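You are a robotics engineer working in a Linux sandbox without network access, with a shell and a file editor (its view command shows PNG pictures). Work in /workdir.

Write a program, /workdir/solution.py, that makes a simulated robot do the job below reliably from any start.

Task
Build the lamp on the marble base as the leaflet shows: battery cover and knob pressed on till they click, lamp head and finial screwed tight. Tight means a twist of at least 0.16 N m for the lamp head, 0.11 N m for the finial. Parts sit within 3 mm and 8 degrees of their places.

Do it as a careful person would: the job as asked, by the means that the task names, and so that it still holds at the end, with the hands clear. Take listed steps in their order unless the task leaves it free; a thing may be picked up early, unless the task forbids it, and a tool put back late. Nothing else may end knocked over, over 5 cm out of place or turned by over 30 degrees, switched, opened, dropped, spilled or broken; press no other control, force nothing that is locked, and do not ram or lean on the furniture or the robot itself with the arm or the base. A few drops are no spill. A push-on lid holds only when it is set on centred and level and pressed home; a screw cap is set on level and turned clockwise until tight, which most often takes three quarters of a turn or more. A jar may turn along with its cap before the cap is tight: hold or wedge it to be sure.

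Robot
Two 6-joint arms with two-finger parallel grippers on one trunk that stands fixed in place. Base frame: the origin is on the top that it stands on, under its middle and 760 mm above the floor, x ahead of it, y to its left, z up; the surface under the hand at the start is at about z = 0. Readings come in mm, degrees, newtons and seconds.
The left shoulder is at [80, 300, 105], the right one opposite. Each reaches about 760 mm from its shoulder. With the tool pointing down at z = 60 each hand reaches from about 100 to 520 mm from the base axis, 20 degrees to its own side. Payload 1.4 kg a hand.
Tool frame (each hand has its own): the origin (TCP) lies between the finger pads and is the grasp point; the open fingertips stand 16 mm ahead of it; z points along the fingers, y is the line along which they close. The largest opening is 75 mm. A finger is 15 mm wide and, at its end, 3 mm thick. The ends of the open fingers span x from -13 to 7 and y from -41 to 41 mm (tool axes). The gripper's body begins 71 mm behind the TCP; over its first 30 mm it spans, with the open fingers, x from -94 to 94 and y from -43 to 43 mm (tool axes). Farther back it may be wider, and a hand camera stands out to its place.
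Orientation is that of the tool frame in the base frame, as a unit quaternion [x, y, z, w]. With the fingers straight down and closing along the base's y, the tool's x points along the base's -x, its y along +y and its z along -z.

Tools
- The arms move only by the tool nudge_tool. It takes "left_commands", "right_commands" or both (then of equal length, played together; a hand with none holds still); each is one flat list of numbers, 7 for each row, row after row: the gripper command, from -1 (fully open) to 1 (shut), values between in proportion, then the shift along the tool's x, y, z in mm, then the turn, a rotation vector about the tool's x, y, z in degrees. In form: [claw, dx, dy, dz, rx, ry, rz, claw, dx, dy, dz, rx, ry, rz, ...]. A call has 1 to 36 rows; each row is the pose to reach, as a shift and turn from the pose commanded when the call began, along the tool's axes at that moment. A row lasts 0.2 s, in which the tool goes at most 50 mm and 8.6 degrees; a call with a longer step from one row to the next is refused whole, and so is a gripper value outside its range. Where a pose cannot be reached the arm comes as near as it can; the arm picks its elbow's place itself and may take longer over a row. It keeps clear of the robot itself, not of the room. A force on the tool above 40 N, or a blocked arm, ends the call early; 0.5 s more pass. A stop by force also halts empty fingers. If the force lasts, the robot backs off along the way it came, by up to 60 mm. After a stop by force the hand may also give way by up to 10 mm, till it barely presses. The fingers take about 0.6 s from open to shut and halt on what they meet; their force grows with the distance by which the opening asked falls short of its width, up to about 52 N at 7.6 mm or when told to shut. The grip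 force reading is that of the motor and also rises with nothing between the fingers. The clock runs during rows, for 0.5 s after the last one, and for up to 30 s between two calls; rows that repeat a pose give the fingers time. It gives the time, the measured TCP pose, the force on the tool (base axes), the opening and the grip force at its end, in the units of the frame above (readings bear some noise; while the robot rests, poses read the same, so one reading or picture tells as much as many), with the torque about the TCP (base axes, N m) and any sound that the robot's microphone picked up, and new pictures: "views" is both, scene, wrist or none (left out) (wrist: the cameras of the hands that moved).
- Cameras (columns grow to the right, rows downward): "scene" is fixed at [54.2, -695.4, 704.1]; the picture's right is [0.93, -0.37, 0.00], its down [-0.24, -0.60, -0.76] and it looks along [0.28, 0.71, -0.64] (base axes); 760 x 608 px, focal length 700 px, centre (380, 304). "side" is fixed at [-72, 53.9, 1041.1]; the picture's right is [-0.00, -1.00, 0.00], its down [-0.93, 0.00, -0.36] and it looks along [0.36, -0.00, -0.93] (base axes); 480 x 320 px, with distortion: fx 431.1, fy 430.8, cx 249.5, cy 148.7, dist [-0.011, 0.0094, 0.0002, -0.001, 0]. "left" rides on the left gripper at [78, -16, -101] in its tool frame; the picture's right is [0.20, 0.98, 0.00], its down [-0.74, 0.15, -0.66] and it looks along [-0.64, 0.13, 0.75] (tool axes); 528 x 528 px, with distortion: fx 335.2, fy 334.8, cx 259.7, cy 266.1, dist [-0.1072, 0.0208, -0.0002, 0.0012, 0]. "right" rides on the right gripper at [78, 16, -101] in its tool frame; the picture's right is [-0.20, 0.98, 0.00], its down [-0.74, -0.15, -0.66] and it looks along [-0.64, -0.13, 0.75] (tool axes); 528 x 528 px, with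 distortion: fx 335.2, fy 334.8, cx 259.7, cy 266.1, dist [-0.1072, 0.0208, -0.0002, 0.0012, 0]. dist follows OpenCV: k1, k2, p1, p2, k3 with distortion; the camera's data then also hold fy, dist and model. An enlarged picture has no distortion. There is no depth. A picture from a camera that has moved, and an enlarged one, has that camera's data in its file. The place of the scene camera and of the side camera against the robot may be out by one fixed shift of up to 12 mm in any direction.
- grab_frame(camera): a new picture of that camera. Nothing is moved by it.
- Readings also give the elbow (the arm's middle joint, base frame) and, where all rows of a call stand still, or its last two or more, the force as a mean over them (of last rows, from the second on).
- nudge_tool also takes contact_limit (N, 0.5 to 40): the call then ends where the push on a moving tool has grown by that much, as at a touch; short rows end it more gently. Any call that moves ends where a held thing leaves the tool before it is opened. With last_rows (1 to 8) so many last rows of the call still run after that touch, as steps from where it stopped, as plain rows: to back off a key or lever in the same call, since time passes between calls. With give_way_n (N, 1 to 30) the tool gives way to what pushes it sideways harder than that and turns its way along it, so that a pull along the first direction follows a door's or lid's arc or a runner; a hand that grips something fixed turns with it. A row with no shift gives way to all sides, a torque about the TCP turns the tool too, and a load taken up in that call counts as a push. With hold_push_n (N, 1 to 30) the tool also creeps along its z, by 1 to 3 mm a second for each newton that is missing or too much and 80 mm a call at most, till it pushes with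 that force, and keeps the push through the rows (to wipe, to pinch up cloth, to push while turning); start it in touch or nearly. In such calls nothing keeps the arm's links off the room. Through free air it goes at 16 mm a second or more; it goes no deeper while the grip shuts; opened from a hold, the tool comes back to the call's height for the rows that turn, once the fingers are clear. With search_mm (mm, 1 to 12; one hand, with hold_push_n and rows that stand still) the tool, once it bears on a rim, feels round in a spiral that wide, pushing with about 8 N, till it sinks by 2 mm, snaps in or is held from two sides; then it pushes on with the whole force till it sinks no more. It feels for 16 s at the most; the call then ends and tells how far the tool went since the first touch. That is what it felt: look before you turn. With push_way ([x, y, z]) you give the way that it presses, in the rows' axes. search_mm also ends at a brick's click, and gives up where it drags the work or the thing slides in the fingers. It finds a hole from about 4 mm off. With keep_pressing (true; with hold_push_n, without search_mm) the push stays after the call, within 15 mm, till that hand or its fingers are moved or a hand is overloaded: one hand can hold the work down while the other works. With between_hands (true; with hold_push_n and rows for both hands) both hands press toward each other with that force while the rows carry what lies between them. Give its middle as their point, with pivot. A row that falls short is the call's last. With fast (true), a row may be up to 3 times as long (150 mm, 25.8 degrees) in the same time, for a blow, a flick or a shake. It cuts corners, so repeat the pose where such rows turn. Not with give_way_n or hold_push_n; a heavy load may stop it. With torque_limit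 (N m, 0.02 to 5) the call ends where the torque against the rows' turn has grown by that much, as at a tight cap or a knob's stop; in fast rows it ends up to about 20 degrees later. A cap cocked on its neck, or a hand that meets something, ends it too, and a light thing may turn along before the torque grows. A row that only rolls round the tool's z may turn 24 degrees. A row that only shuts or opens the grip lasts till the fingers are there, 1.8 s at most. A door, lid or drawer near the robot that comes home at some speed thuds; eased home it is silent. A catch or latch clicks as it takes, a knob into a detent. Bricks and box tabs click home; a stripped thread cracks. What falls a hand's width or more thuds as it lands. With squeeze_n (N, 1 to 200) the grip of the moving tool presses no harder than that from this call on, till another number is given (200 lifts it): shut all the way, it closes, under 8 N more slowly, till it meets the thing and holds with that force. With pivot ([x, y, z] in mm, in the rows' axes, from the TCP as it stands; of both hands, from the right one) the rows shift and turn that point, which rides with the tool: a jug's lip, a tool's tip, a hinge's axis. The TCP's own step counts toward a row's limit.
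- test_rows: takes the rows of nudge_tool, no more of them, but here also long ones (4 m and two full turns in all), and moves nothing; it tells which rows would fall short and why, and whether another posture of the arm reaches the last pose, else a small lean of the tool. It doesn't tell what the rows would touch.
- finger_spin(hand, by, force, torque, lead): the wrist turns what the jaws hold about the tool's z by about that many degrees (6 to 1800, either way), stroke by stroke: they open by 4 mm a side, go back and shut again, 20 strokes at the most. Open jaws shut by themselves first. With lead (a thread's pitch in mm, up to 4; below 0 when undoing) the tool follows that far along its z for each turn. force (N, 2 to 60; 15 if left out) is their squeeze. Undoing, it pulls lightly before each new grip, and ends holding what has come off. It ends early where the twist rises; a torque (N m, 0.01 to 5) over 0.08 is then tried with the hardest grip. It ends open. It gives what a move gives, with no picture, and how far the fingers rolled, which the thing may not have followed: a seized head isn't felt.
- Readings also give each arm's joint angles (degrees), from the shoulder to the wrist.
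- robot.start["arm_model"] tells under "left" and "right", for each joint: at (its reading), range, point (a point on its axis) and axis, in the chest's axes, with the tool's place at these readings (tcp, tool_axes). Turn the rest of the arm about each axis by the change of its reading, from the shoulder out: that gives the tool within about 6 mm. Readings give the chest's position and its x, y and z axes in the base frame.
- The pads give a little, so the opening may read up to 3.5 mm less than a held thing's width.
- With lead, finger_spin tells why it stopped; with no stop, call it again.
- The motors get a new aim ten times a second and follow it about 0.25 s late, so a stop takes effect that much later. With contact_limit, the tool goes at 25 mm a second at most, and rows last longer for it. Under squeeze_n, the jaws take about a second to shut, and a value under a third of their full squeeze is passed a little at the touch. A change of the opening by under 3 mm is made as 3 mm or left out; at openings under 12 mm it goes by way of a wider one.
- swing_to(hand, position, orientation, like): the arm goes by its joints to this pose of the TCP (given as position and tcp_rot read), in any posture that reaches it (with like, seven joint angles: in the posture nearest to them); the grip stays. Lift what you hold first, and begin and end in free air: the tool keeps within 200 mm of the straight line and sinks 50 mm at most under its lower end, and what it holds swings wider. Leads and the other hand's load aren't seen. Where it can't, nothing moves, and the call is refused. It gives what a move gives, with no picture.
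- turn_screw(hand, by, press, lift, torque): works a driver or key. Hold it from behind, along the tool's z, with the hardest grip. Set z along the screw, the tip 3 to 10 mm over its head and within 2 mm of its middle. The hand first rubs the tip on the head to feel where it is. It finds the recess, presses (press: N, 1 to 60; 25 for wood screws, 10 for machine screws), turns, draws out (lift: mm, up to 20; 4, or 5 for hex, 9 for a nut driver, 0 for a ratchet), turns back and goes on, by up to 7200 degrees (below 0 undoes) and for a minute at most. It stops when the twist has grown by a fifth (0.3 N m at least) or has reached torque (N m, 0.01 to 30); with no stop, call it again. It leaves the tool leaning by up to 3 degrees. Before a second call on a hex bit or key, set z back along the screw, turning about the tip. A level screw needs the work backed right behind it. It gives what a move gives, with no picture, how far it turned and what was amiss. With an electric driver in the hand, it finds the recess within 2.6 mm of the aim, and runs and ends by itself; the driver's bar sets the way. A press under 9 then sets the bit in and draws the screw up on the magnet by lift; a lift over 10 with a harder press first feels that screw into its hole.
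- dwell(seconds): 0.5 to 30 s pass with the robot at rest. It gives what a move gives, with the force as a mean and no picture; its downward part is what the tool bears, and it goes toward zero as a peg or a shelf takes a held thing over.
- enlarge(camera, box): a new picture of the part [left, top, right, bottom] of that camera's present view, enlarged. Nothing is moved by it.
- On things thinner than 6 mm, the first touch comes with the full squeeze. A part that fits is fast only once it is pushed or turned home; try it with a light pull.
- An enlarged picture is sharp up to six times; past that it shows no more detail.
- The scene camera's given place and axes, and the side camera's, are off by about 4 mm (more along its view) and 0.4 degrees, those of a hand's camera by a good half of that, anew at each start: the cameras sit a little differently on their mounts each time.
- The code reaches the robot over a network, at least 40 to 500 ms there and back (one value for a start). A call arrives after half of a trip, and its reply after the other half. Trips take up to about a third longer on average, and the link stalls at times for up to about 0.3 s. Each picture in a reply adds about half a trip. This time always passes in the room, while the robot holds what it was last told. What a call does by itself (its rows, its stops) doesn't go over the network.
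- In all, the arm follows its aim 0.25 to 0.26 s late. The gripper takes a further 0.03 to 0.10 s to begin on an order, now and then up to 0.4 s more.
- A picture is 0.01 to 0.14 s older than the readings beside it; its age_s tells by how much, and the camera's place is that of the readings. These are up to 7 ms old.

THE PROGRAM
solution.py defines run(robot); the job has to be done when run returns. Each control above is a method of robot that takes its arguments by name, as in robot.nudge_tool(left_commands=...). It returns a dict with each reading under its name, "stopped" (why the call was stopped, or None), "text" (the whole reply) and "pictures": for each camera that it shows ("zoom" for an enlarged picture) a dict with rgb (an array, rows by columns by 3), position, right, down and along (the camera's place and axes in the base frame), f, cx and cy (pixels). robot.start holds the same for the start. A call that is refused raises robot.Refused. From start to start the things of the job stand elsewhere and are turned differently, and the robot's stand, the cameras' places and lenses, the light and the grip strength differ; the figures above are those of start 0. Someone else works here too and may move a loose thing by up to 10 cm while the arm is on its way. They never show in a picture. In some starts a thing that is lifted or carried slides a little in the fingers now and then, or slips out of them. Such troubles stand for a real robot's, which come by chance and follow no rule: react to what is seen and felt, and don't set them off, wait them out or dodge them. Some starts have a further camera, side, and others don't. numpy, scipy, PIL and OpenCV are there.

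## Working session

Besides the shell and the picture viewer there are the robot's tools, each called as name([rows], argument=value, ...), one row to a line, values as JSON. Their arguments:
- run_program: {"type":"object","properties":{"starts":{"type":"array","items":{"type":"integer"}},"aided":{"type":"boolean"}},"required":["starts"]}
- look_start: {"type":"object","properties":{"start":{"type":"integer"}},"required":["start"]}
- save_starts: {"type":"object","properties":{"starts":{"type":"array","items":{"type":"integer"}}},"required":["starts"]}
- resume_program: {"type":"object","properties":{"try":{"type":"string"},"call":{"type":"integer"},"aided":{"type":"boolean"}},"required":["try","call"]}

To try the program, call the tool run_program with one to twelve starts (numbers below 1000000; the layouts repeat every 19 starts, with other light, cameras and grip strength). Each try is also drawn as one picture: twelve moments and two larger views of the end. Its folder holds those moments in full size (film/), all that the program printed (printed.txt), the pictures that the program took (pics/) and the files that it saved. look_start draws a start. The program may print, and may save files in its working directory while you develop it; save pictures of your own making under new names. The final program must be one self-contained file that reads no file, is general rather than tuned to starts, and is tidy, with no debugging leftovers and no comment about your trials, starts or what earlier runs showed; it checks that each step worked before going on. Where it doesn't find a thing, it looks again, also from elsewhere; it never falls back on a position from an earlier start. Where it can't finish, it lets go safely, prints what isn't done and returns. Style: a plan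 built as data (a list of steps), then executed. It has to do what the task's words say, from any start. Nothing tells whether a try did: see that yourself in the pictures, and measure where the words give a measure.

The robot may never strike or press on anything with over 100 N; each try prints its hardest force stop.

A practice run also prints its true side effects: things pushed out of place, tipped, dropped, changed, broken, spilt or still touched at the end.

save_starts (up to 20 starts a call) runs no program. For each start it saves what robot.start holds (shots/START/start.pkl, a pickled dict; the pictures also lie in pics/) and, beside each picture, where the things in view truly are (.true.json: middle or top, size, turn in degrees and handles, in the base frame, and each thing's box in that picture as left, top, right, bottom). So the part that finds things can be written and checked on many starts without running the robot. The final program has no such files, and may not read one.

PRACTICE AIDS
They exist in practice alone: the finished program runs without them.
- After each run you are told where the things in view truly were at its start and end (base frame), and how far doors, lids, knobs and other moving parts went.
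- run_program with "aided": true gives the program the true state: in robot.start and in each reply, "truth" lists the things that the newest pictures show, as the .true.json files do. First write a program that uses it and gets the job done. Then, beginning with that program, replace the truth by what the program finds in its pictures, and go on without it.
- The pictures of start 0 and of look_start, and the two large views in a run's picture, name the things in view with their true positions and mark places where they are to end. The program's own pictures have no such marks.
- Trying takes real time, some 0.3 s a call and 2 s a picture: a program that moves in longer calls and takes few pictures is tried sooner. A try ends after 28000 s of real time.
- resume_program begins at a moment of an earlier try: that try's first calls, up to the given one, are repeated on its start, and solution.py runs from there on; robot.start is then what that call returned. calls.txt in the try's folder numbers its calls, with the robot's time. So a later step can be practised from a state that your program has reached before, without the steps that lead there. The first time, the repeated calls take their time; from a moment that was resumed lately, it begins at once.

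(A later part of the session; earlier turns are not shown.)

```bash
cd /workdir/dev && cat src/55* src/58* src/60*
```

```text
# ---------------------------------------------------------------- both arms among the things

SIDES = {"left": 1, "right": -1}
ELBOW_ROOM = 40.0
# The gaps that a way keeps, the best first: in full, and as they grow for each mm from an end that has less.
BERTHS = [(22, 0.1), (14, 0.03), (6, 0.0)]
RAISINGS = [(0, 10, -10), (10, 0, -10), (12, 10, -10), (25, 0, -10), (25, 10, 0), (40, -10, 0), (40, 10, 0), (10, 25, 0)]


class Rig:
    """The arms and their cameras, and what is known to stand around them."""

    def __init__(self, robot):
        self.robot = robot
        self.arms = {side: Arm(robot, side) for side in SIDES}
        self.lenses = {side: self.view(arm, robot.start["pictures"][side]) for side, arm in self.arms.items()}
        self.random = np.random.default_rng(0)
        self.things = {"mast": (MAST, np.eye(4))}
        for side, arm in self.arms.items():
            self.things[f"{side} foot"] = ARM_FOOT, pose([*arm.chain.points[0, :2], 0])
            arm.partner = self.arms["left" if side == "right" else "right"]

    def view(self, arm, picture):
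        keep(arm, picture, self)  # DEV
        return View(picture, arm.state(), [each.state() for each in self.arms.values()])

    def foresee(self, arm, q):
        """The view that an arm's camera would have at these joint angles, without a picture of its own."""
        view = copy.copy(self.lenses[arm.side])
        view.state = ArmState(arm.chain, q, arm.slack, arm.opening)
        view.states = [view.state, arm.partner.state()]
        view.place()
        return view

    def look(self, arm):
        return self.view(arm, self.robot.grab_frame(camera=arm.side)["pictures"][arm.side])

    def look_closely(self, arm, point, width):
        """An enlarged view that is so many mm wide around a point."""
        lens = self.foresee(arm, arm.q)
        plane = (lens.project(point) - lens.centre) / lens.focal
        middle = lens.centre + lens.focal * plane / (1 + 0.1 * min(plane @ plane, 1))
        limit = lens.rgb.shape[0]
        half = np.clip(width / 2 * lens.focal[0] / np.linalg.norm(point - lens.eye), limit / 12, limit / 2)
        corner = np.clip(middle - half, 0, limit - 2 * half)
        reply = self.robot.enlarge(camera=arm.side, box=[int(value) for value in (*corner, *(corner + 2 * half))])
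        return self.view(arm, reply["pictures"]["zoom"])

    def gap(self, arm, q, enough=30.0, without=()):
        """How near the hand, with its load, comes to anything in this posture; the other arm counts as wider than it is."""
        links, other = arm.links(q), arm.partner
        things = [thing for name, thing in self.things.items() if name not in without]
        least = clearance(links[:-1], things, min(enough, lowest(links)))
        return clearance(links, other.links(other.q), least + ELBOW_ROOM) - ELBOW_ROOM

    def comfort(self, arm, tool, opening, without=()):
        """How well an empty hand can work at a pose close to things, or minus infinity if it cannot."""
        q = arm.chain.solve(tool)
        if q is None or arm.chain.room(q) < 0.5:
            return -np.inf
        palm, *fingers = hand_bodies(tool, opening)
        things = [thing for name, thing in self.things.items() if name not in without]
        body = [palm, (CAMERA, tool), (WRIST, arm.chain.wrist(q))]
        body_gap = clearance(body, things, min(20, lowest(body)))
        if body_gap < 4:
            return -np.inf
        finger_gap = clearance(fingers, [(TRAY_RIM if solid is TRAY else solid, frame) for solid, frame in things], 8)
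        if min(finger_gap, lowest(fingers)) < 0.8:
            return -np.inf
        across = max(0, -SIDES[arm.side] * heading_of(tool[:3, 3] - arm.chain.points[0]) - 25)
        strain = 10 / (1 + min(arm.chain.room(q), 15)) + abs(q[4] - 90) / 30 + (max(0, 50 - q[2]) / 10) ** 2
        return -10 / finger_gap - 40 / body_gap - across / 15 - strain

    def posture(self, arm, tool, gap=25.0):
        """The joint angles for a pose that is well clear of everything, or None."""
        q = arm.chain.solve(tool)
        return q if q is not None and arm.chain.room(q) > 2 and self.gap(arm, q, gap) >= gap else None

    def vantage(self, arm, point, merit, count=30, rolls=(0, 0), stay=True):
        """The posture, of the present one and some that look at a point, whose view has the most merit."""
        on_tool, bearing = self.lenses[arm.side].on_tool, heading_of(point - arm.chain.points[0])

        def drawn():
            askew, tilt, distance, up, aside = self.random.uniform([-75, 10, 220, 8, -12], [75, 70, 330, 26, 12])
            axes = hand_axes(bearing + askew, tilt) @ turn([0, 0, self.random.uniform(*rolls)])
            return self.posture(arm, pose(point - axes @ (on_tool[:3, 3] + distance * turn([aside, -up, 0])[:, 2]), axes))

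        found = list(itertools.islice((q for q in (drawn() for _ in range(50 * count)) if q is not None), count))
        if stay and self.gap(arm, arm.q) >= 18:
            found.append(arm.q)
        if not found:
            raise Trouble(f"the {arm.side} hand finds no place to look from")
        return max(found, key=lambda q: merit(self.foresee(arm, q)) * (1.3 if q is arm.q else 1))

    def lifted(self, arm, q):
        """Some postures in which the hand is higher than in this one."""
        postures = [arm.chain.solve(shifted(arm.chain.true_pose(q), height * UP), q) for height in (45, 90)]
        postures += [q - [0, back, up, tip, 0, 0] for back, up, tip in RAISINGS]
        return [np.clip(each, *(arm.chain.limits + [3, -3]).T) for each in postures if each is not None and arm.chain.room(each) > -3]

    def route(self, arm, goal, berths=BERTHS):
        """The shortest of some plain ways to a posture that keeps clear of everything, as postures, or None."""
        def length(first, second):
            return np.linalg.norm((nodes[first] - nodes[second]) * JOINT_LEVERS)

        @functools.cache
        def gap(*q):
            return self.gap(arm, np.array(q), berths[0][0])

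        @functools.cache
        def free(first, second, margin, growth):
            count = int(length(first, second) / 18) + 2
            for k in sorted(range(1, count + 1), key=lambda k: abs(k - count / 2)):
                q = nodes[first] + (nodes[second] - nodes[first]) * k / count
                if gap(*q) < min(margin, *(gap(*end) - 1.5 + growth * np.linalg.norm((q - end) * JOINT_LEVERS) for end in nodes[:2])):
                    return False
            return True

        if clearance(arm.links(goal), arm.partner.links(arm.partner.q)) < 15:
            return None
        raised = self.lifted(arm, arm.q)
        nodes = [arm.q, goal, arm.rest, *raised, *self.lifted(arm, goal)]
        paths = [[node for node in (0, first, middle, last, 1) if node is not None] for middle in (None, 2)
                 for first in (None, *range(3, 3 + len(raised))) for last in (None, *range(3 + len(raised), len(nodes)))]
        paths.sort(key=lambda path: sum(map(length, path, path[1:])) + 20 * len(path))
        for berth, path in itertools.product(berths, paths):
            if all(free(*leg, *berth) for leg in itertools.pairwise(path)):
                if berth != BERTHS[0]: log('    narrow route', berth, path)  # DEV
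                return [nodes[node] for node in path[1:]]
        return None

    def go(self, arm, goal):
        """Moves an arm to a posture, clear of everything."""
        if np.abs(goal - arm.q).max() > 1.2:
            if (postures := self.route(arm, goal)) is None:
                raise Trouble(f"the {arm.side} arm finds no free way")
            arm.follow(postures, 28.0 if arm.load else 40.0)

    def rest(self):
        """Sends both arms to rest, first the one that reaches farther across."""
        for arm in sorted(self.arms.values(), key=lambda arm: -arm.q[0]):
            self.go(arm, arm.rest)

    def reach(self, arm, tool, *later):
        """Moves a hand to a pose, after the other arm has made room for that and for the later poses."""
        other, goals = arm.partner, [arm.chain.solve(each) for each in (tool, *later)]
        if goals[0] is None:
            raise Trouble(f"the {arm.side} arm does not reach {tool[:3, 3].round()}")
        links = [link for q in goals if q is not None for link in arm.links(q)]
        for retreat in [other.rest - [aside, 0, 0, 0, 0, 0] for aside in (0, 35, 70)]:
            if clearance(links, other.links(other.q), 100) > ELBOW_ROOM + 20 and self.route(arm, goals[0], BERTHS[:2]):
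                break
            self.go(other, retreat)
        self.go(arm, goals[0])


# ---------------------------------------------------------------- finding the parts

PLAN_STEP = 3.0
SURELY_SEEN, WELL_SEEN, BARELY_SEEN = 0.42, 0.3, 0.2
FLOORS = {"left tray": TRAY_FLOOR, "right tray": TRAY_FLOOR, "base": SLAB_TOP}


class Finder:
    """Finds loose parts by their colours in a plan of the table, and then by their edges."""

    def __init__(self, things, views):
        self.things, self.views = things, views
        grid = np.mgrid[40:680:PLAN_STEP, -620:620:PLAN_STEP, 0:1].transpose(1, 2, 3, 0)
        self.shape, self.ground = grid.shape[:2], floor_under(things, grid.reshape(-1, 3))
        self.weights = [view.merits(self.ground + 15 * UP) for view in views]

    def spots(self, part):
        """The places where the part's colour stands out most, each with its share of that colour."""
        points = self.ground + min(0.7 * part.solid.height, 30) * UP
        total, likeness = sum(self.weights) + 0.02, np.zeros(len(points))
        for view, weights in zip(self.views, self.weights):
            seen = weights > 0
            colours = tones(sample(view.rgb, view.project(points).reshape(*self.shape, 2)).reshape(-1, 3)[seen])
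            likeness[seen] += weights[seen] * resemblance(colours, part.colour)
        size = 0.5 * part.solid.radius / PLAN_STEP
        inner, outer = (cv2.GaussianBlur((likeness / total).reshape(self.shape), (0, 0), blur) for blur in (size, 2.5 * size))
        contrast = inner - outer
        peaks = np.flatnonzero((contrast == cv2.dilate(contrast, np.ones((7, 7)))) & (contrast > max(0.03, 0.2 * contrast.max())))
        return [(self.ground[peak], inner.flat[peak]) for peak in peaks[np.argsort(-contrast.flat[peaks])[:12]]]

    def best_views(self, point, count):
        merits = np.array([view.merits(point[None])[0] for view in self.views])
        return [self.views[k] for k in np.argsort(-merits)[:count] if merits[k] > 0]

    def sightings(self, part, fallen):
        """Poses that the part may have, each with a measure of how well the pictures show it there."""
        solid, leans, rough = part.solid, part.leans + part.falls * fallen, []
        grain = max(2.5, solid.radius / 10)
        span = min(0.6 * solid.bound, 6 * grain)
        for place, share in self.spots(part):
            views, tried = self.best_views(place + 9 * UP, 4), []
            for lean in leans:
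                period = 1 if part.marks else part.period or (360 if lean else 1)
                for yaw in np.arange(0, period, 22.5):
                    frame = part.resting(place, yaw, lean)
                    for _ in range(2 if solid.radius > 50 else 1):
                        frame = search(views, solid, frame, [span, span, 0, 0, 0, 11 * (period > 1)], grain)
                    tried.append((support(views, solid, frame, grain), share, frame))
            rough += sorted(tried, key=lambda each: -each[0])[:len(leans)]
        found = []
        for _, share, frame in sorted(rough, key=lambda each: -each[0] * each[1] ** 0.3)[:6]:
            views, turns = self.best_views(apply(frame, solid.middle), 10), bool(part.period or lean_of(frame) > 20)
            frame = shifted(frame, (floor_under(self.things, frame[None, :3, 3])[0, 2] - lowest([(solid, frame)])) * UP)
            frame = search(views, solid, frame, [1.5 * grain, 1.5 * grain, 0, 0, 0, 6 * turns], grain / 2)
            if support(views, solid, frame, grain / 2) > 0.1:
                frame = fit(views, solid, frame, [3, 3, 0.4, 0.7, 0.7, 5 * turns], [grain, 2, 1.5])
                if fallen and part.shown(views, frame, 1.0) < 1.2 * SURELY_SEEN:
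                    frame = self.propped(views, part, frame)
                found.append((part.shown(views, frame, 1.0) * min(1, share / 0.3) ** 0.4, frame))
        return found

    @staticmethod
    def propped(views, part, frame):
        """The pose, near a level one, that the pictures show best if the part may lie with one side on something."""
        solid, frames = part.solid, [frame]
        for heading in range(0, 360, 60):
            start = turned(frame, 14 * way(heading + 90), frame[:3, 3] + 0.8 * solid.radius * way(heading))
            with contextlib.suppress(Trouble):
                start = search(views, solid, start, [4, 4, 3, 0, 0, 0], 1.5)
                frames.append(fit(views, solid, start, [3, 3, 3, 10, 10, 5], [2.5, 2, 1.5]))
        frames = [each for each in frames if lowest([(solid, each)]) > lowest([(solid, frame)]) - TRAY_FLOOR - 1]
        return max(frames, key=lambda each: part.shown(views, each, 1.0) + 0.1 * (each is frame))

    def by_marks(self, part, frame):
        """The pose, turned about its own axis, in which the pictures show the part's marks."""
        views = self.best_views(apply(frame, part.marks.middle), 10)
        _ = [round(support(views, part.marks, frame @ standing((0, 0, 0), yaw), 1.5), 2) for yaw in range(0, 120, 2)]; log('  marks', max(_), np.sort(_)[-8])  # DEV
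        return max((frame @ standing((0, 0, 0), yaw) for yaw in range(part.period)),
                   key=lambda frame: support(views, part.marks, frame, 1.5))

    def by_label(self, part, frame):
        """The pose, of the four that look alike, in which the printed face of the battery is its top."""
        strip = np.array([[x, y, part.solid.height] for x in range(-15, 16) for y in range(-4, 5)])

        def print_share(frame):
            points, printed, seen = apply(frame, strip), 0.1 + 0.03 * frame[2, 2], 1.0
            for view in self.views:
                weights = view.merits(points) * (unit(view.eye - points) @ frame[:3, 2] > 0.3) / 10
                reds = sample(view.rgb, view.project(points)[None])[0, :, 0]
                printed += weights @ (reds > 1.3 * np.percentile(reds, 25) + 12)
                seen += weights.sum()
            return printed / seen

        return max((turned(frame, roll * frame[:3, 0], apply(frame, part.solid.middle)) for roll in (0, 90, 180, 270)), key=print_share)

    def find(self, names, least, fallen=False):
        """Enters these parts among the things, the surest first, and returns those that it did not find."""
        missing = list(names)
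        seen = [(sure, part, frame) for part in dict.fromkeys(PARTS[name] for name in names)
                for sure, frame in self.sightings(part, fallen)]
        self.seen = seen  # DEV
        for sure, part, frame in sorted(seen, key=lambda each: -each[0]):
            name = next((name for name in missing if PARTS[name] is part), None)
            if name and sure > least and clearance([(part.solid, frame)], hiders(self.things, name)) > -2.5:
                if part.marks:
                    frame = self.by_marks(part, frame)
                elif name == "battery pack":
                    frame = self.by_label(part, frame)
                log('  found', name, frame[:3, 3], round(heading_of(frame[:3, 0])), round(lean_of(frame)), round(sure, 2))  # DEV
                self.things[name] = part.solid, frame
                missing.remove(name)
        return missing


def hiders(things, name):
    """What may hide a part from a camera."""
    return [thing for other, thing in things.items() if other != name and (other in PARTS or other == "base")]


def strayed(things, views):
    """The parts on the table that the views ought to show where they are thought to be, and do not."""
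    gone = []
    for name in (name for name in PARTS if name in things and lowest([things[name]]) < 2 * TRAY_FLOOR):
        (solid, frame), others = things[name], hiders(things, name)
        if good := [view for view in views if view.merits(apply(frame, solid.probes[::3]), others).mean() > 0.45]:
            frame = search(good, solid, frame, [2, 2, 0, 0, 0, 0], 1.0, others)
            log('    review', name, round(PARTS[name].shown(good, frame, 1.0, others), 2))  # DEV
            if PARTS[name].shown(good, frame, 1.0, others) < BARELY_SEEN:
                gone.append(name)
    return gone


def floor_under(things, points):
    """The points, dropped onto the table, a tray or the base."""
    points = points * [1, 1, 0]
    for name, height in FLOORS.items():
        solid, frame = things[name]
        points[(np.abs(apply(inverse(frame), points)) < solid.corners.max(0) - 2).all(1), 2] = height
    return points


def resemblance(colours, colour):
    return np.exp(-0.5 * (((colours - colour[0]) / colour[1]) ** 2).sum(-1))


# ---------------------------------------------------------------- the survey

# Poses of the left hand (the right one's are their mirror images) that are above anything in the middle of the table:
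# place, heading, tilt and roll.
FIRST_LOOKS = [((270, 220, 220), -35, 25, 0), ((310, 250, 235), -50, 40, 15), ((330, 210, 250), -70, 45, 0),
               ((250, 250, 265), -30, 55, -20), ((280, 130, 240), -40, 30, -25), ((230, 150, 230), -12, 38, 15)]


class Survey:
    """Calibrates the arms against what their cameras see, and finds the base and the trays."""

    def __init__(self, rig):
        self.rig, self.views, self.last_seen = rig, [], {}
        self.chains = [arm.chain for arm in rig.arms.values()]
        self.errors = np.zeros(2 * len(ERROR_SPREADS))

    def raise_hands(self):
        for arm in self.rig.arms.values():
            arm.glide(turned(shifted(arm.tool(), [-15, 0, 55]), [0, -14, 0], arm.tool()[:3, 3]))
            arm.follow([arm.rest])
            arm.swing(arm.rest - [0, 2, 0, 0, 0, 0])

    def first_looks(self):
        for side, sign in SIDES.items():
            arm = self.rig.arms[side]
            for place, heading, tilt, roll in FIRST_LOOKS:
                axes = hand_axes(sign * heading, tilt) @ turn([0, 0, sign * roll])
                arm.follow([arm.chain.solve(pose(np.multiply(place, [1, sign, 1]), axes))])
                self.views.append(self.rig.look(arm))
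            arm.follow([arm.rest])

    def match_features(self):
        """Calibrates on the features that the views share, and returns those with their places."""
        rows = track_features(self.views)

        def misses(values):
            set_errors(self.chains, self.views, values)
            return ray_misses(self.views, rows)[0].ravel()

        self.errors = refine(misses, np.tile(ERROR_SPREADS, 2), [30, 15, 8, 4, 2, 1, 1], self.errors, 0.1)
        miss, points = ray_misses(self.views, rows)
        good = np.linalg.norm(miss, axis=1) < 2
        good &= np.bincount(rows[:, 1].astype(int), good)[rows[:, 1].astype(int)] >= 3
        log('features', len(rows), good.sum(), np.median(np.linalg.norm(miss, axis=1)), '\n', self.errors.reshape(2, -1))  # DEV
        return rows[good], points[good]

    def find_base(self, points):
        """Finds the base by its veins, which are thick with features, and then by its edges."""
        low = points[np.abs(points[:, 2] - SLAB_TOP) < 16]
        if len(low) < 20:
            raise Trouble("the marble base is not in sight")
        around = np.linalg.norm(low[:, None, :2] - low[:, :2], axis=2) < 80
        veins = low[around[around.sum(1).argmax()]]
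        middle = np.r_[np.percentile(veins[:, :2], [5, 95], axis=0).mean(0), np.median(veins[:, 2]) - SLAB_TOP]
        found = [search(self.views, BASE, standing(middle + [x, y, 0], yaw), [12, 12, 0, 0, 0, 5], 4)
                 for x in (0, 20) for y in (-15, 15) for yaw in (-8, 0, 8)]
        frame = max(found, key=lambda frame: support(self.views, BASE, frame, 4))
        frame = search(self.views, BASE, frame, [6, 6, 4, 0, 0, 3], 2)
        log('base', middle, len(veins), frame[:3, 3], turn_of(frame), support(self.views, BASE, frame, 2))  # DEV
        self.rig.things["base"] = BASE, frame

    def find_trays(self):
        base = self.rig.things["base"][1]
        for side, (x, y) in TRAY_BESIDE_BASE.items():
            found = [search(self.views, TRAY, base @ pose([x + dx, y + dy, 0]), [15, 15, 0, 0, 0, 3], 5)
                     for dx in (-25, 0, 25) for dy in (-12, 12)]
            frame = max(found, key=lambda frame: support(self.views, TRAY, frame, 5))
            frame = search(self.views, TRAY, frame, [8, 8, 0, 0, 0, 2], 1.5)
            log('tray', side, frame[:3, 3], turn_of(frame), (inverse(base) @ frame)[:3, 3], support(self.views, TRAY, frame, 2))  # DEV
            self.rig.things[f"{side} tray"] = TRAY, frame

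    def level(self, rows, reaches):
        """Calibrates on the features and on the edges of the base and the trays, which stand level on the table."""
        names = [name for name in ("base", "left tray", "right tray") if name in self.rig.things]
        for reach in reaches:
            solids, frames = zip(*(self.rig.things[name] for name in names))
            edges = [[each.seek(reach) for each in outlines(self.views, *thing)] for thing in zip(solids, frames)]
            starts = [standing([*frame[:2, 3], 0], heading_of(frame[:3, 0])) for frame in frames]

            def misses(values):
                set_errors(self.chains, self.views, values[:len(self.errors)])
                result = [ray_misses(self.views, rows)[0].ravel()]
                for k, (x, y, yaw) in enumerate(values[len(self.errors):].reshape(-1, 3)):
                    self.rig.things[names[k]] = solids[k], moved(starts[k], np.array([x, y, 0, 0, 0, yaw]))
                    result += [each.misses(self.rig.things[names[k]][1]) for each in edges[k]]
                return np.concatenate(result)

            worth = 0.1 * np.concatenate([np.ones(3 * len(rows))] + [0.2 * each.strength for own in edges for each in own])
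            values = refine(misses, np.r_[np.tile(ERROR_SPREADS, 2), np.tile([20, 20, 3], len(names))],
                            [2 * reach, reach, reach / 3], np.r_[self.errors, np.zeros(3 * len(names))], worth)
            self.errors = self.rig.errors = values[:len(self.errors)]
        m = misses(values); log('level', np.median(np.abs(m[:3 * len(rows)])), np.median(np.abs(m[3 * len(rows):][worth[3 * len(rows):] > .01])), [(self.rig.things[n][1][:2, 3], heading_of(self.rig.things[n][1][:3, 0])) for n in names], '\n', self.errors.reshape(2, -1))  # DEV

    def fence(self):
        things = self.rig.things
        things["behind base"] = BEHIND_BASE, things["base"][1]
        for side in SIDES:
            things[f"past {side} tray"] = PAST_TRAY[side], things[f"{side} tray"][1]

    def ground(self, side):
        """Points all over a tray and the table beside it."""
        grid = np.array([[x, y, 12.0] for x in range(-210, 211, 21) for y in range(-180, 181, 20)])
        return apply(self.rig.things[f"{side} tray"][1], grid)

    def look_over(self, arm, points, count, earlier=()):
        """Takes views that, from different sides, show the points that earlier views show least."""
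        foot, blinds = arm.chain.points[0], [self.rig.things[name] for name in ("base", f"{arm.side} foot")]

        choices = []
        for _ in range(3000):
            bearing, radius, z, tilt, askew, roll = self.rig.random.uniform([-85, 170, 125, -5, -75, -12], [85, 460, 250, 30, 75, 12])
            tool = pose(foot * [1, 1, 0] + radius * way(bearing) + z * UP, hand_axes(bearing + askew, tilt) @ turn([0, 0, roll]))
            if (q := self.rig.posture(arm, tool)) is not None:
                choices.append((q, self.rig.foresee(arm, q).merits(points, blinds)))
                if len(choices) == 150:
                    break
        covered, chosen = sum((view.merits(points, blinds) for view in earlier), np.zeros(len(points))), []
        for _ in range(min(count, len(choices))):
            q, seen = choices.pop(int(np.argmax([seen @ 0.35 ** covered for _, seen in choices])))
            covered += seen
            chosen.append(q)
        log('cover', arm.side, np.percentile(covered, [2, 10, 25, 50]))  # DEV
        views = []
        while chosen:
            with contextlib.suppress(Trouble):
                self.rig.go(arm, chosen.pop(int(np.argmin([np.linalg.norm((q - arm.q) * JOINT_LEVERS) for q in chosen]))))
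                views.append(self.rig.look(arm))
        return views

    def look_rolled(self, arm, rolls):
        """Takes a view of the base with the hand on its side, which tells the camera's errors from those of the wrist."""
        top = apply(self.rig.things["base"][1], oblong(110, 150, SLAB_TOP))
        self.rig.go(arm, self.rig.vantage(arm, top.mean(0), lambda view: view.merits(top).sum(), rolls=rolls, stay=False))
        self.views.append(self.rig.look(arm))

    @contextlib.contextmanager
    def keeping_out(self, solid, frame):
        """Keeps the hands, for a while, out of room in which things may stand unseen."""
        self.rig.things["unseen"] = solid, frame
        try:
            yield
        finally:
            del self.rig.things["unseen"]

    def has_base_moved(self):
        """Whether the hands' cameras ought to show the base where it is thought to be, and do not."""
        frame, others = self.rig.things["base"][1], hiders(self.rig.things, "base")
        others += [arm.bodies()[-1] for arm in self.rig.arms.values()]
        views = [view for view in map(self.rig.look, self.rig.arms.values())
                 if Outline(view, BASE, frame, others).lengths.sum() > 200]
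        log('    base shown', [round(support([view], BASE, frame, 2.5, others), 2) for view in views])  # DEV
        return max((support([view], BASE, frame, 2.5, others) for view in views), default=1) < BARELY_SEEN

    def seek_base(self):
        """Finds the base anew, around where it was, and gives the move that it has made."""
        old, views = self.rig.things["base"][1], []
        for arm in self.rig.arms.values():
            self.rig.rest()
            with self.keeping_out(UNSEEN_LAMP, old):
                views += self.look_over(arm, apply(old, np.vstack([circle(radius, SLAB_TOP, 16) for radius in (40, 90, 140)])), 3, views)
        found = [search(views, BASE, old @ standing([x, y, 0], yaw), [14, 14, 0, 0, 0, 6], 4)
                 for x, y in itertools.product(range(-100, 101, 25), repeat=2) for yaw in (-12, 0, 12)]
        frame = search(views, BASE, max(found, key=lambda frame: support(views, BASE, frame, 3)), [6, 6, 0, 0, 0, 3], 1.5)
        frame = fit(views, BASE, frame, [2, 2, 0, 0, 0, 1], [2, 1.5, 1])
        log('  base again', (frame - old)[:3, 3], turn_of(frame @ inverse(old)), support(views, BASE, frame, 1.0))  # DEV
        if support(views, BASE, frame, 1.0) < WELL_SEEN:
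            raise Moved("base")
        return frame @ inverse(old)

    def forget(self, names):
        self.last_seen.update({name: self.rig.things.pop(name)[1] for name in names if name in self.rig.things})
        return names

    def seek(self, names):
        """Finds parts anew, and others that have strayed: around where the first was, and failing that all over the table."""
        things, views, names = self.rig.things, [], self.forget(names)
        place = self.last_seen.get(names[0], things["left tray"][1])[:3, 3]
        arms = sorted((arm for arm in self.rig.arms.values() if not arm.load),
                      key=lambda arm: np.linalg.norm(arm.chain.points[0] - place))
        near = floor_under(things, np.vstack([circle(radius, 0, 16, place) for radius in (15, 35, 60, 90, 120)])) + 12 * UP
        middle = apply(things["base"][1], [[x, y, 12] for x in range(-260, 121, 20) for y in range(-120, 121, 20)])
        rounds = [(arm, near, 3) for arm in arms] + [(arm, np.vstack([self.ground(arm.side), middle]), 9) for arm in arms]
        for arm, points, count in rounds:
            self.rig.rest()
            with self.keeping_out(UNSEEN_PARTS, pose(points.mean(0) * [1, 1, 0])):
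                views += self.look_over(arm, points, count, views)
            names = Finder(things, views).find(names + self.forget(strayed(things, views)), SURELY_SEEN, fallen=True)
            if not names:
                return
        Finder(things, views).find(names, WELL_SEEN, fallen=True)
        self.forget(names)

    def run(self):
        things = self.rig.things
        self.raise_hands()
        self.first_looks()
        rows, points = self.match_features()
        self.find_base(points)
        self.level(rows, [4, 2.5])
        self.find_trays()
        self.fence()
        for side, arm in self.rig.arms.items():
            with self.keeping_out(UNSEEN_PARTS, things[f"{side} tray"][1]):
                self.views += self.look_over(arm, self.ground(side), 9, self.views)
                for rolls in ((-115, -70), (70, 115)):
                    with contextlib.suppress(Trouble):
                        self.look_rolled(arm, rolls)
                self.rig.go(arm, arm.rest)
        rows = self.match_features()[0]
        self.level(rows, [3, 2, 1.5])
        finder = Finder(things, self.views)
        if doubtful := finder.find(PARTS, SURELY_SEEN):
            finder.find(doubtful, BARELY_SEEN)
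            self.seek(doubtful)
```

```bash
cd /workdir/dev && cat src/70* harness.py
```

```text
# ---------------------------------------------------------------- taking and setting down

HOVER = 40.0
PLAY, EASE = 13.0, 7.0
# The kinds of grip, the best first: the fingers' play, whether it is raised over a rim, whether it is awkward, its cost.
GRIP_KINDS = [(PLAY, False, False, 0), (EASE, False, False, 4), (PLAY, True, False, 7), (EASE, True, False, 11),
              (EASE, False, True, 20), (EASE, True, True, 27)]


@dataclass
class Hold:
    """A way to hold a part: the arm, the tool's pose in the part's frame, and the part's width there."""
    arm: Arm
    grip: np.ndarray
    width: float
    play: float = PLAY          # how much wider the fingers open for it
    worth: float = 0.0
    origin: np.ndarray = None   # the pose that the part was taken from

    def is_filled(self):
        return -4.5 < self.arm.opening - self.width < 2.5


class Hands:
    """Takes parts up, measures how they sit in the fingers, and sets them down."""

    def __init__(self, rig):
        self.rig, self.things, self.hold = rig, rig.things, None
        self.doubted, self.tried = set(), []

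    def worth(self, name, hold, frame, heights=(0, HOVER), play=PLAY):
        """How well a hold suits a part at these heights over a pose; minus infinity if it does not."""
        total = 0.0
        for height in heights:
            total += self.rig.comfort(hold.arm, shifted(frame @ hold.grip, height * UP), hold.width + play, [name])
            if total == -np.inf:
                break
        return total / len(heights)

    def holds(self, name, frame):
        """The ways in which a part at that pose can be taken from above; where room is short, also cramped ones."""
        found, fresh = [], 0
        for play, *kind, extra in GRIP_KINDS:
            for arm, (grip, width, cost) in itertools.product(self.rig.arms.values(), PARTS[name].grips(frame, *kind)):
                hold = Hold(arm, grip, width, play)
                hold.worth = self.worth(name, hold, frame, play=play) - 0.7 * cost - extra
                if hold.worth > -np.inf:
                    hold.worth -= 12 * self.masked(arm, name, frame, shifted(frame @ grip, HOVER * UP))
                    hold.worth -= 15 * self.tries(frame @ grip)
                    fresh += not self.tries(frame @ grip)
                    found.append(hold)
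            if fresh > 3:
                break
        return found

    def tries(self, tool):
        """How often a hand has gone for a part in about this pose before."""
        return sum(np.linalg.norm(apply(tool, PAD) - apply(other, PAD)) < 12 and np.linalg.norm(turn_of(tool @ inverse(other))) < 25
                   for other in self.tried)

    def masked(self, arm, name, frame, tool):
        """The share of a part that other things hide from the camera of a hand at that pose."""
        points, eye = apply(frame, PARTS[name].solid.probes[::7]), (tool @ self.rig.lenses[arm.side].on_tool)[:3, 3]
        hidden = np.zeros(len(points), bool)
        for solid, place in hiders(self.things, name):
            if np.linalg.norm((place[:3, 3] - (eye + frame[:3, 3]) / 2)[:2]) < 75 + solid.radius:
                hidden |= solid.hides(apply(inverse(place), points), apply(inverse(place), eye), -0.5)
        return hidden.mean()

    def locate(self, arm, name, span):
        """Measures a part's pose, near where it is thought to be, in a close view."""
        part, frame, others = PARTS[name], self.things[name][1], hiders(self.things, name)
        if self.masked(arm, name, frame, arm.tool()) > 0.6:
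            return frame
        view = self.rig.look_closely(arm, apply(frame, part.solid.middle), 2 * part.solid.bound + 2 * span + 10)
        yaw = float(part.period > 0 or lean_of(frame) > 20)
        start = search([view], part.solid, frame, [span, span, 0, 0, 0, 0], 0.7, others, view.pose[:3, :3])
        seen = fit([view], part.solid, frame, [2, 2, 1.5, 0, 0, 4 * yaw], [1.5, 1, 0.6], others, start)
        sure = part.shown([view], seen, 0.4, others)
        log('    locate', name, (seen - frame)[:3, 3], turn_of(seen @ inverse(frame)), 'support', round(sure, 2), round(self.rival(view, name, seen), 2)); show(view, [(part.solid, seen)])  # DEV
        if sure < WELL_SEEN or span > 3 and sure < self.rival(view, name, seen) - 0.05:
            raise Trouble(f"the {name} is not where it was")
        self.things[name] = part.solid, seen
        return seen

    def rival(self, view, name, frame):
        """How well the view shows the part at best if it is a good deal nearer or farther than at this pose."""
        solid, others, best = PARTS[name].solid, hiders(self.things, name), 0.0
        axes = turn(heading_of(frame[:3, 3] - view.eye) * UP)
        for far in (-45, -22, 22, 45, 70):
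            guess = shifted(frame, far * axes[:, 0])
            if len(Outline(view, solid, guess, others)) > 0.5 * len(Outline(view, solid, frame, others)):
                guess = search([view], solid, guess, [11, 8, 2, 0, 0, 0], 1.0, others, axes)
                guess = search([view], solid, guess, [1, 1, 1, 0, 0, 0], 0.4, others)
                best = max(best, PARTS[name].shown([view], guess, 0.4, others))
        return best

    def close(self, name, hold, squeeze=None):
        hold.arm.set_opening(0, squeeze_n=squeeze or PARTS[name].squeeze)
        if not hold.is_filled():
            raise Trouble(f"the fingers missed the {name}")

    def review(self, arm, name):
        """Makes sure that the parts around one are still in their places; each is doubted only once."""
        if gone := [other for other in strayed(self.things, [self.rig.look(arm)]) if other not in {name, *self.doubted}]:
            self.doubted.update(gone)
            raise Moved(*gone)

    def straddle(self, name, hold, *later):
        """Brings the fingers, as wide open as the room allows, to both sides of a part."""
        arm, frame = hold.arm, self.things[name][1]
        play = next((play for play in (24, 18) if self.worth(name, hold, frame, play=play + 10) > -np.inf), hold.play)
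        arm.asked_opening = min(hold.width + play, WIDEST)
        self.rig.reach(arm, shifted(frame @ hold.grip, HOVER * UP), frame @ hold.grip, *later)
        self.review(arm, name)
        self.tried.append(frame @ hold.grip)
        tool = self.locate(arm, name, 7) @ hold.grip
        arm.settle(shifted(tool, HOVER * UP), PAD, (max(1.5, play / 2 - 5), 9, 3, 4), 3)
        arm.glide(shifted(tool, 1.5 * UP), 15)
        log('    landed', play, (apply(inverse(tool) @ arm.tool(), PAD) - PAD)[1].round(1))  # DEV
        if arm.settle(self.locate(arm, name, 2) @ hold.grip, PAD, (1.3, 1.2, 1.5, 2)) > 3:
            raise Trouble(f"the fingers do not get to the {name}")

    def grasp(self, name, hold):
        self.straddle(name, hold)
        self.close(name, hold)
        solid, hold.origin = self.things.pop(name)
        hold.arm.load, hold.arm.weight, self.hold = (solid, inverse(hold.arm.tool()) @ hold.origin), 0.0, hold

    def take(self, name, hold):
        self.grasp(name, hold)
        hold.arm.weight = PARTS[name].weight
        hold.arm.glide(shifted(hold.arm.tool(), HOVER * UP), 20)
        self.inspect(hold.arm, name)

    def inspect(self, arm, name):
        """Measures how the part sits in the fingers."""
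        solid, held = arm.load
        frame, axes = arm.tool() @ held, arm.tool()[:3, :3]
        view = self.rig.look_closely(arm, apply(frame, solid.middle), 2 * solid.bound + 14)
        start = search([view], solid, frame, [4, 3, 4, 0, 0, 0], 0.7, axes=axes)
        seen = fit([view], solid, frame, [2, 1.5, 2, 1, 5, 1], [1.5, 1, 0.6], (), start, axes)
        sure = PARTS[name].shown([view], seen, 0.4)
        log('    inspect', name, (seen - frame)[:3, 3] @ axes, turn_of(seen @ inverse(frame)) @ axes, 'held y', apply(inverse(arm.tool()) @ seen, solid.middle)[1].round(2), 'support', round(sure, 2)); show(view, [(solid, seen)])  # DEV
        if sure < WELL_SEEN:
            raise Trouble(f"the {name} is not in the fingers as it should be")
        arm.load = solid, inverse(arm.tool()) @ seen

    def set_down(self, name, hold, frame, settled):
        """Puts the held part on the table at a pose, from which it comes to rest in another."""
        arm, tool = hold.arm, frame @ inverse(hold.arm.load[1])
        self.rig.reach(arm, shifted(tool, 0.8 * HOVER * UP), tool)
        arm.glide(shifted(tool, 2 * UP))
        arm.settle(tool, PAD, (4, 1.2, 2.5, 4), 3)
        self.let_go(name, hold, settled, hold.play)

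    def let_go(self, name, hold, frame, play=EASE):
        self.things[name] = PARTS[name].solid, frame
        log('    weight', name, round(hold.arm.weight, 2))  # DEV
        hold.arm.load, hold.arm.weight, self.hold = None, 0.0, None
        hold.arm.set_opening(hold.width + play)
        self.back_off(hold.arm)

    def back_off(self, arm):
        """Draws the hand up and back, in the plane of its fingers, to where it has the most room."""
        tool = arm.tool()
        back = unit(np.cross(UP, tool[:3, 1]))
        ways = [arm.line(shifted(tool, rise * UP + draw * back)) for rise, draw in ((45, 0), (42, 25), (32, 42), (20, 50), (8, 55))]
        ways = [way for way in ways if way] or [np.linspace(arm.q, q, 6)[1:] for q in self.rig.lifted(arm, arm.q)]
        gaps = [([self.rig.gap(arm, q) for q in way], way) for way in ways]
        if not gaps:
            raise Trouble(f"the {arm.side} hand cannot back off")
        arm.follow(max(gaps, key=lambda each: each[0][-1] + 20 * min(*each[0], 1))[1], 25)
import base64, zlib, traceback
class Spy:
    def __init__(s, r, start, n): s.r = r; s.start = start; s.Refused = r.Refused; s.n = n
    def __getattr__(s, name):
        def f(**k):
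            s.n += 1; return getattr(s.r, name)(**k)
        return f
ARM_KEYS = 'q slack opening asked_opening command lag breakaway weight'.split()
def solid_of(n):
    return PARTS[n].solid if n in PARTS else {'base': BASE, 'mast': MAST, 'behind base': BEHIND_BASE}.get(n) or (ARM_FOOT if 'foot' in n else PAST_TRAY[n.split()[1]] if 'past' in n else TRAY)
def snapshot(b, step, **more):
    rig = b.rig; n = rig.robot.n; start = rig.robot.start
    start = {**start, 'pictures': {c: {**p, 'rgb': np.zeros_like(p['rgb'])} for c, p in start['pictures'].items() if c in SIDES}}
    open(f'ck{n}.pkl', 'wb').write(zlib.compress(pickle.dumps(dict(start=start, errors=rig.errors, things={n: f for n, (_, f) in rig.things.items()}, step=step, calls=n, more=more, built=b.built, layout=b.layout,
                     arms={s: {**{k: getattr(a, k) for k in ARM_KEYS}, 'load': a.load and ([n for n in PARTS if PARTS[n].solid is a.load[0]][0], a.load[1])} for s, a in rig.arms.items()}))))
    log('CHECKPOINT', n, 'next step', step, list(more), 'wall', round(time.time() - T0), 'cpu', round(time.process_time()))
def restore(robot):
    if isinstance(CK, list):
        ck = min(CK, key=lambda c: np.abs(np.subtract(c['key'], robot.start['left_position'] + robot.start['right_position'])).sum())
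        rig = Rig(Spy(robot, robot.start, 0))
    else:
        ck = CK; rig = Rig(Spy(robot, ck['start'], ck['calls']))
    s = Survey(rig); b = Builder(rig, s); rig.errors = s.errors = ck['errors']; b.layout = ck['layout']
    pickle.dump(rig.robot.start, open('start.pkl', 'wb'))
    set_errors(s.chains, [], rig.errors)
    rig.things.update({n: (solid_of(n), f) for n, f in ck['things'].items()}); s.fence()
    if 'arms' in ck:
        b.built = ck['built']
        for side, a in rig.arms.items():
            for k in ARM_KEYS: setattr(a, k, ck['arms'][side][k])
            load = ck['arms'][side]['load']; a.load = load and (PARTS[load[0]].solid, load[1])
    else: s.raise_hands()
    return b, ck
T0 = time.time()
```

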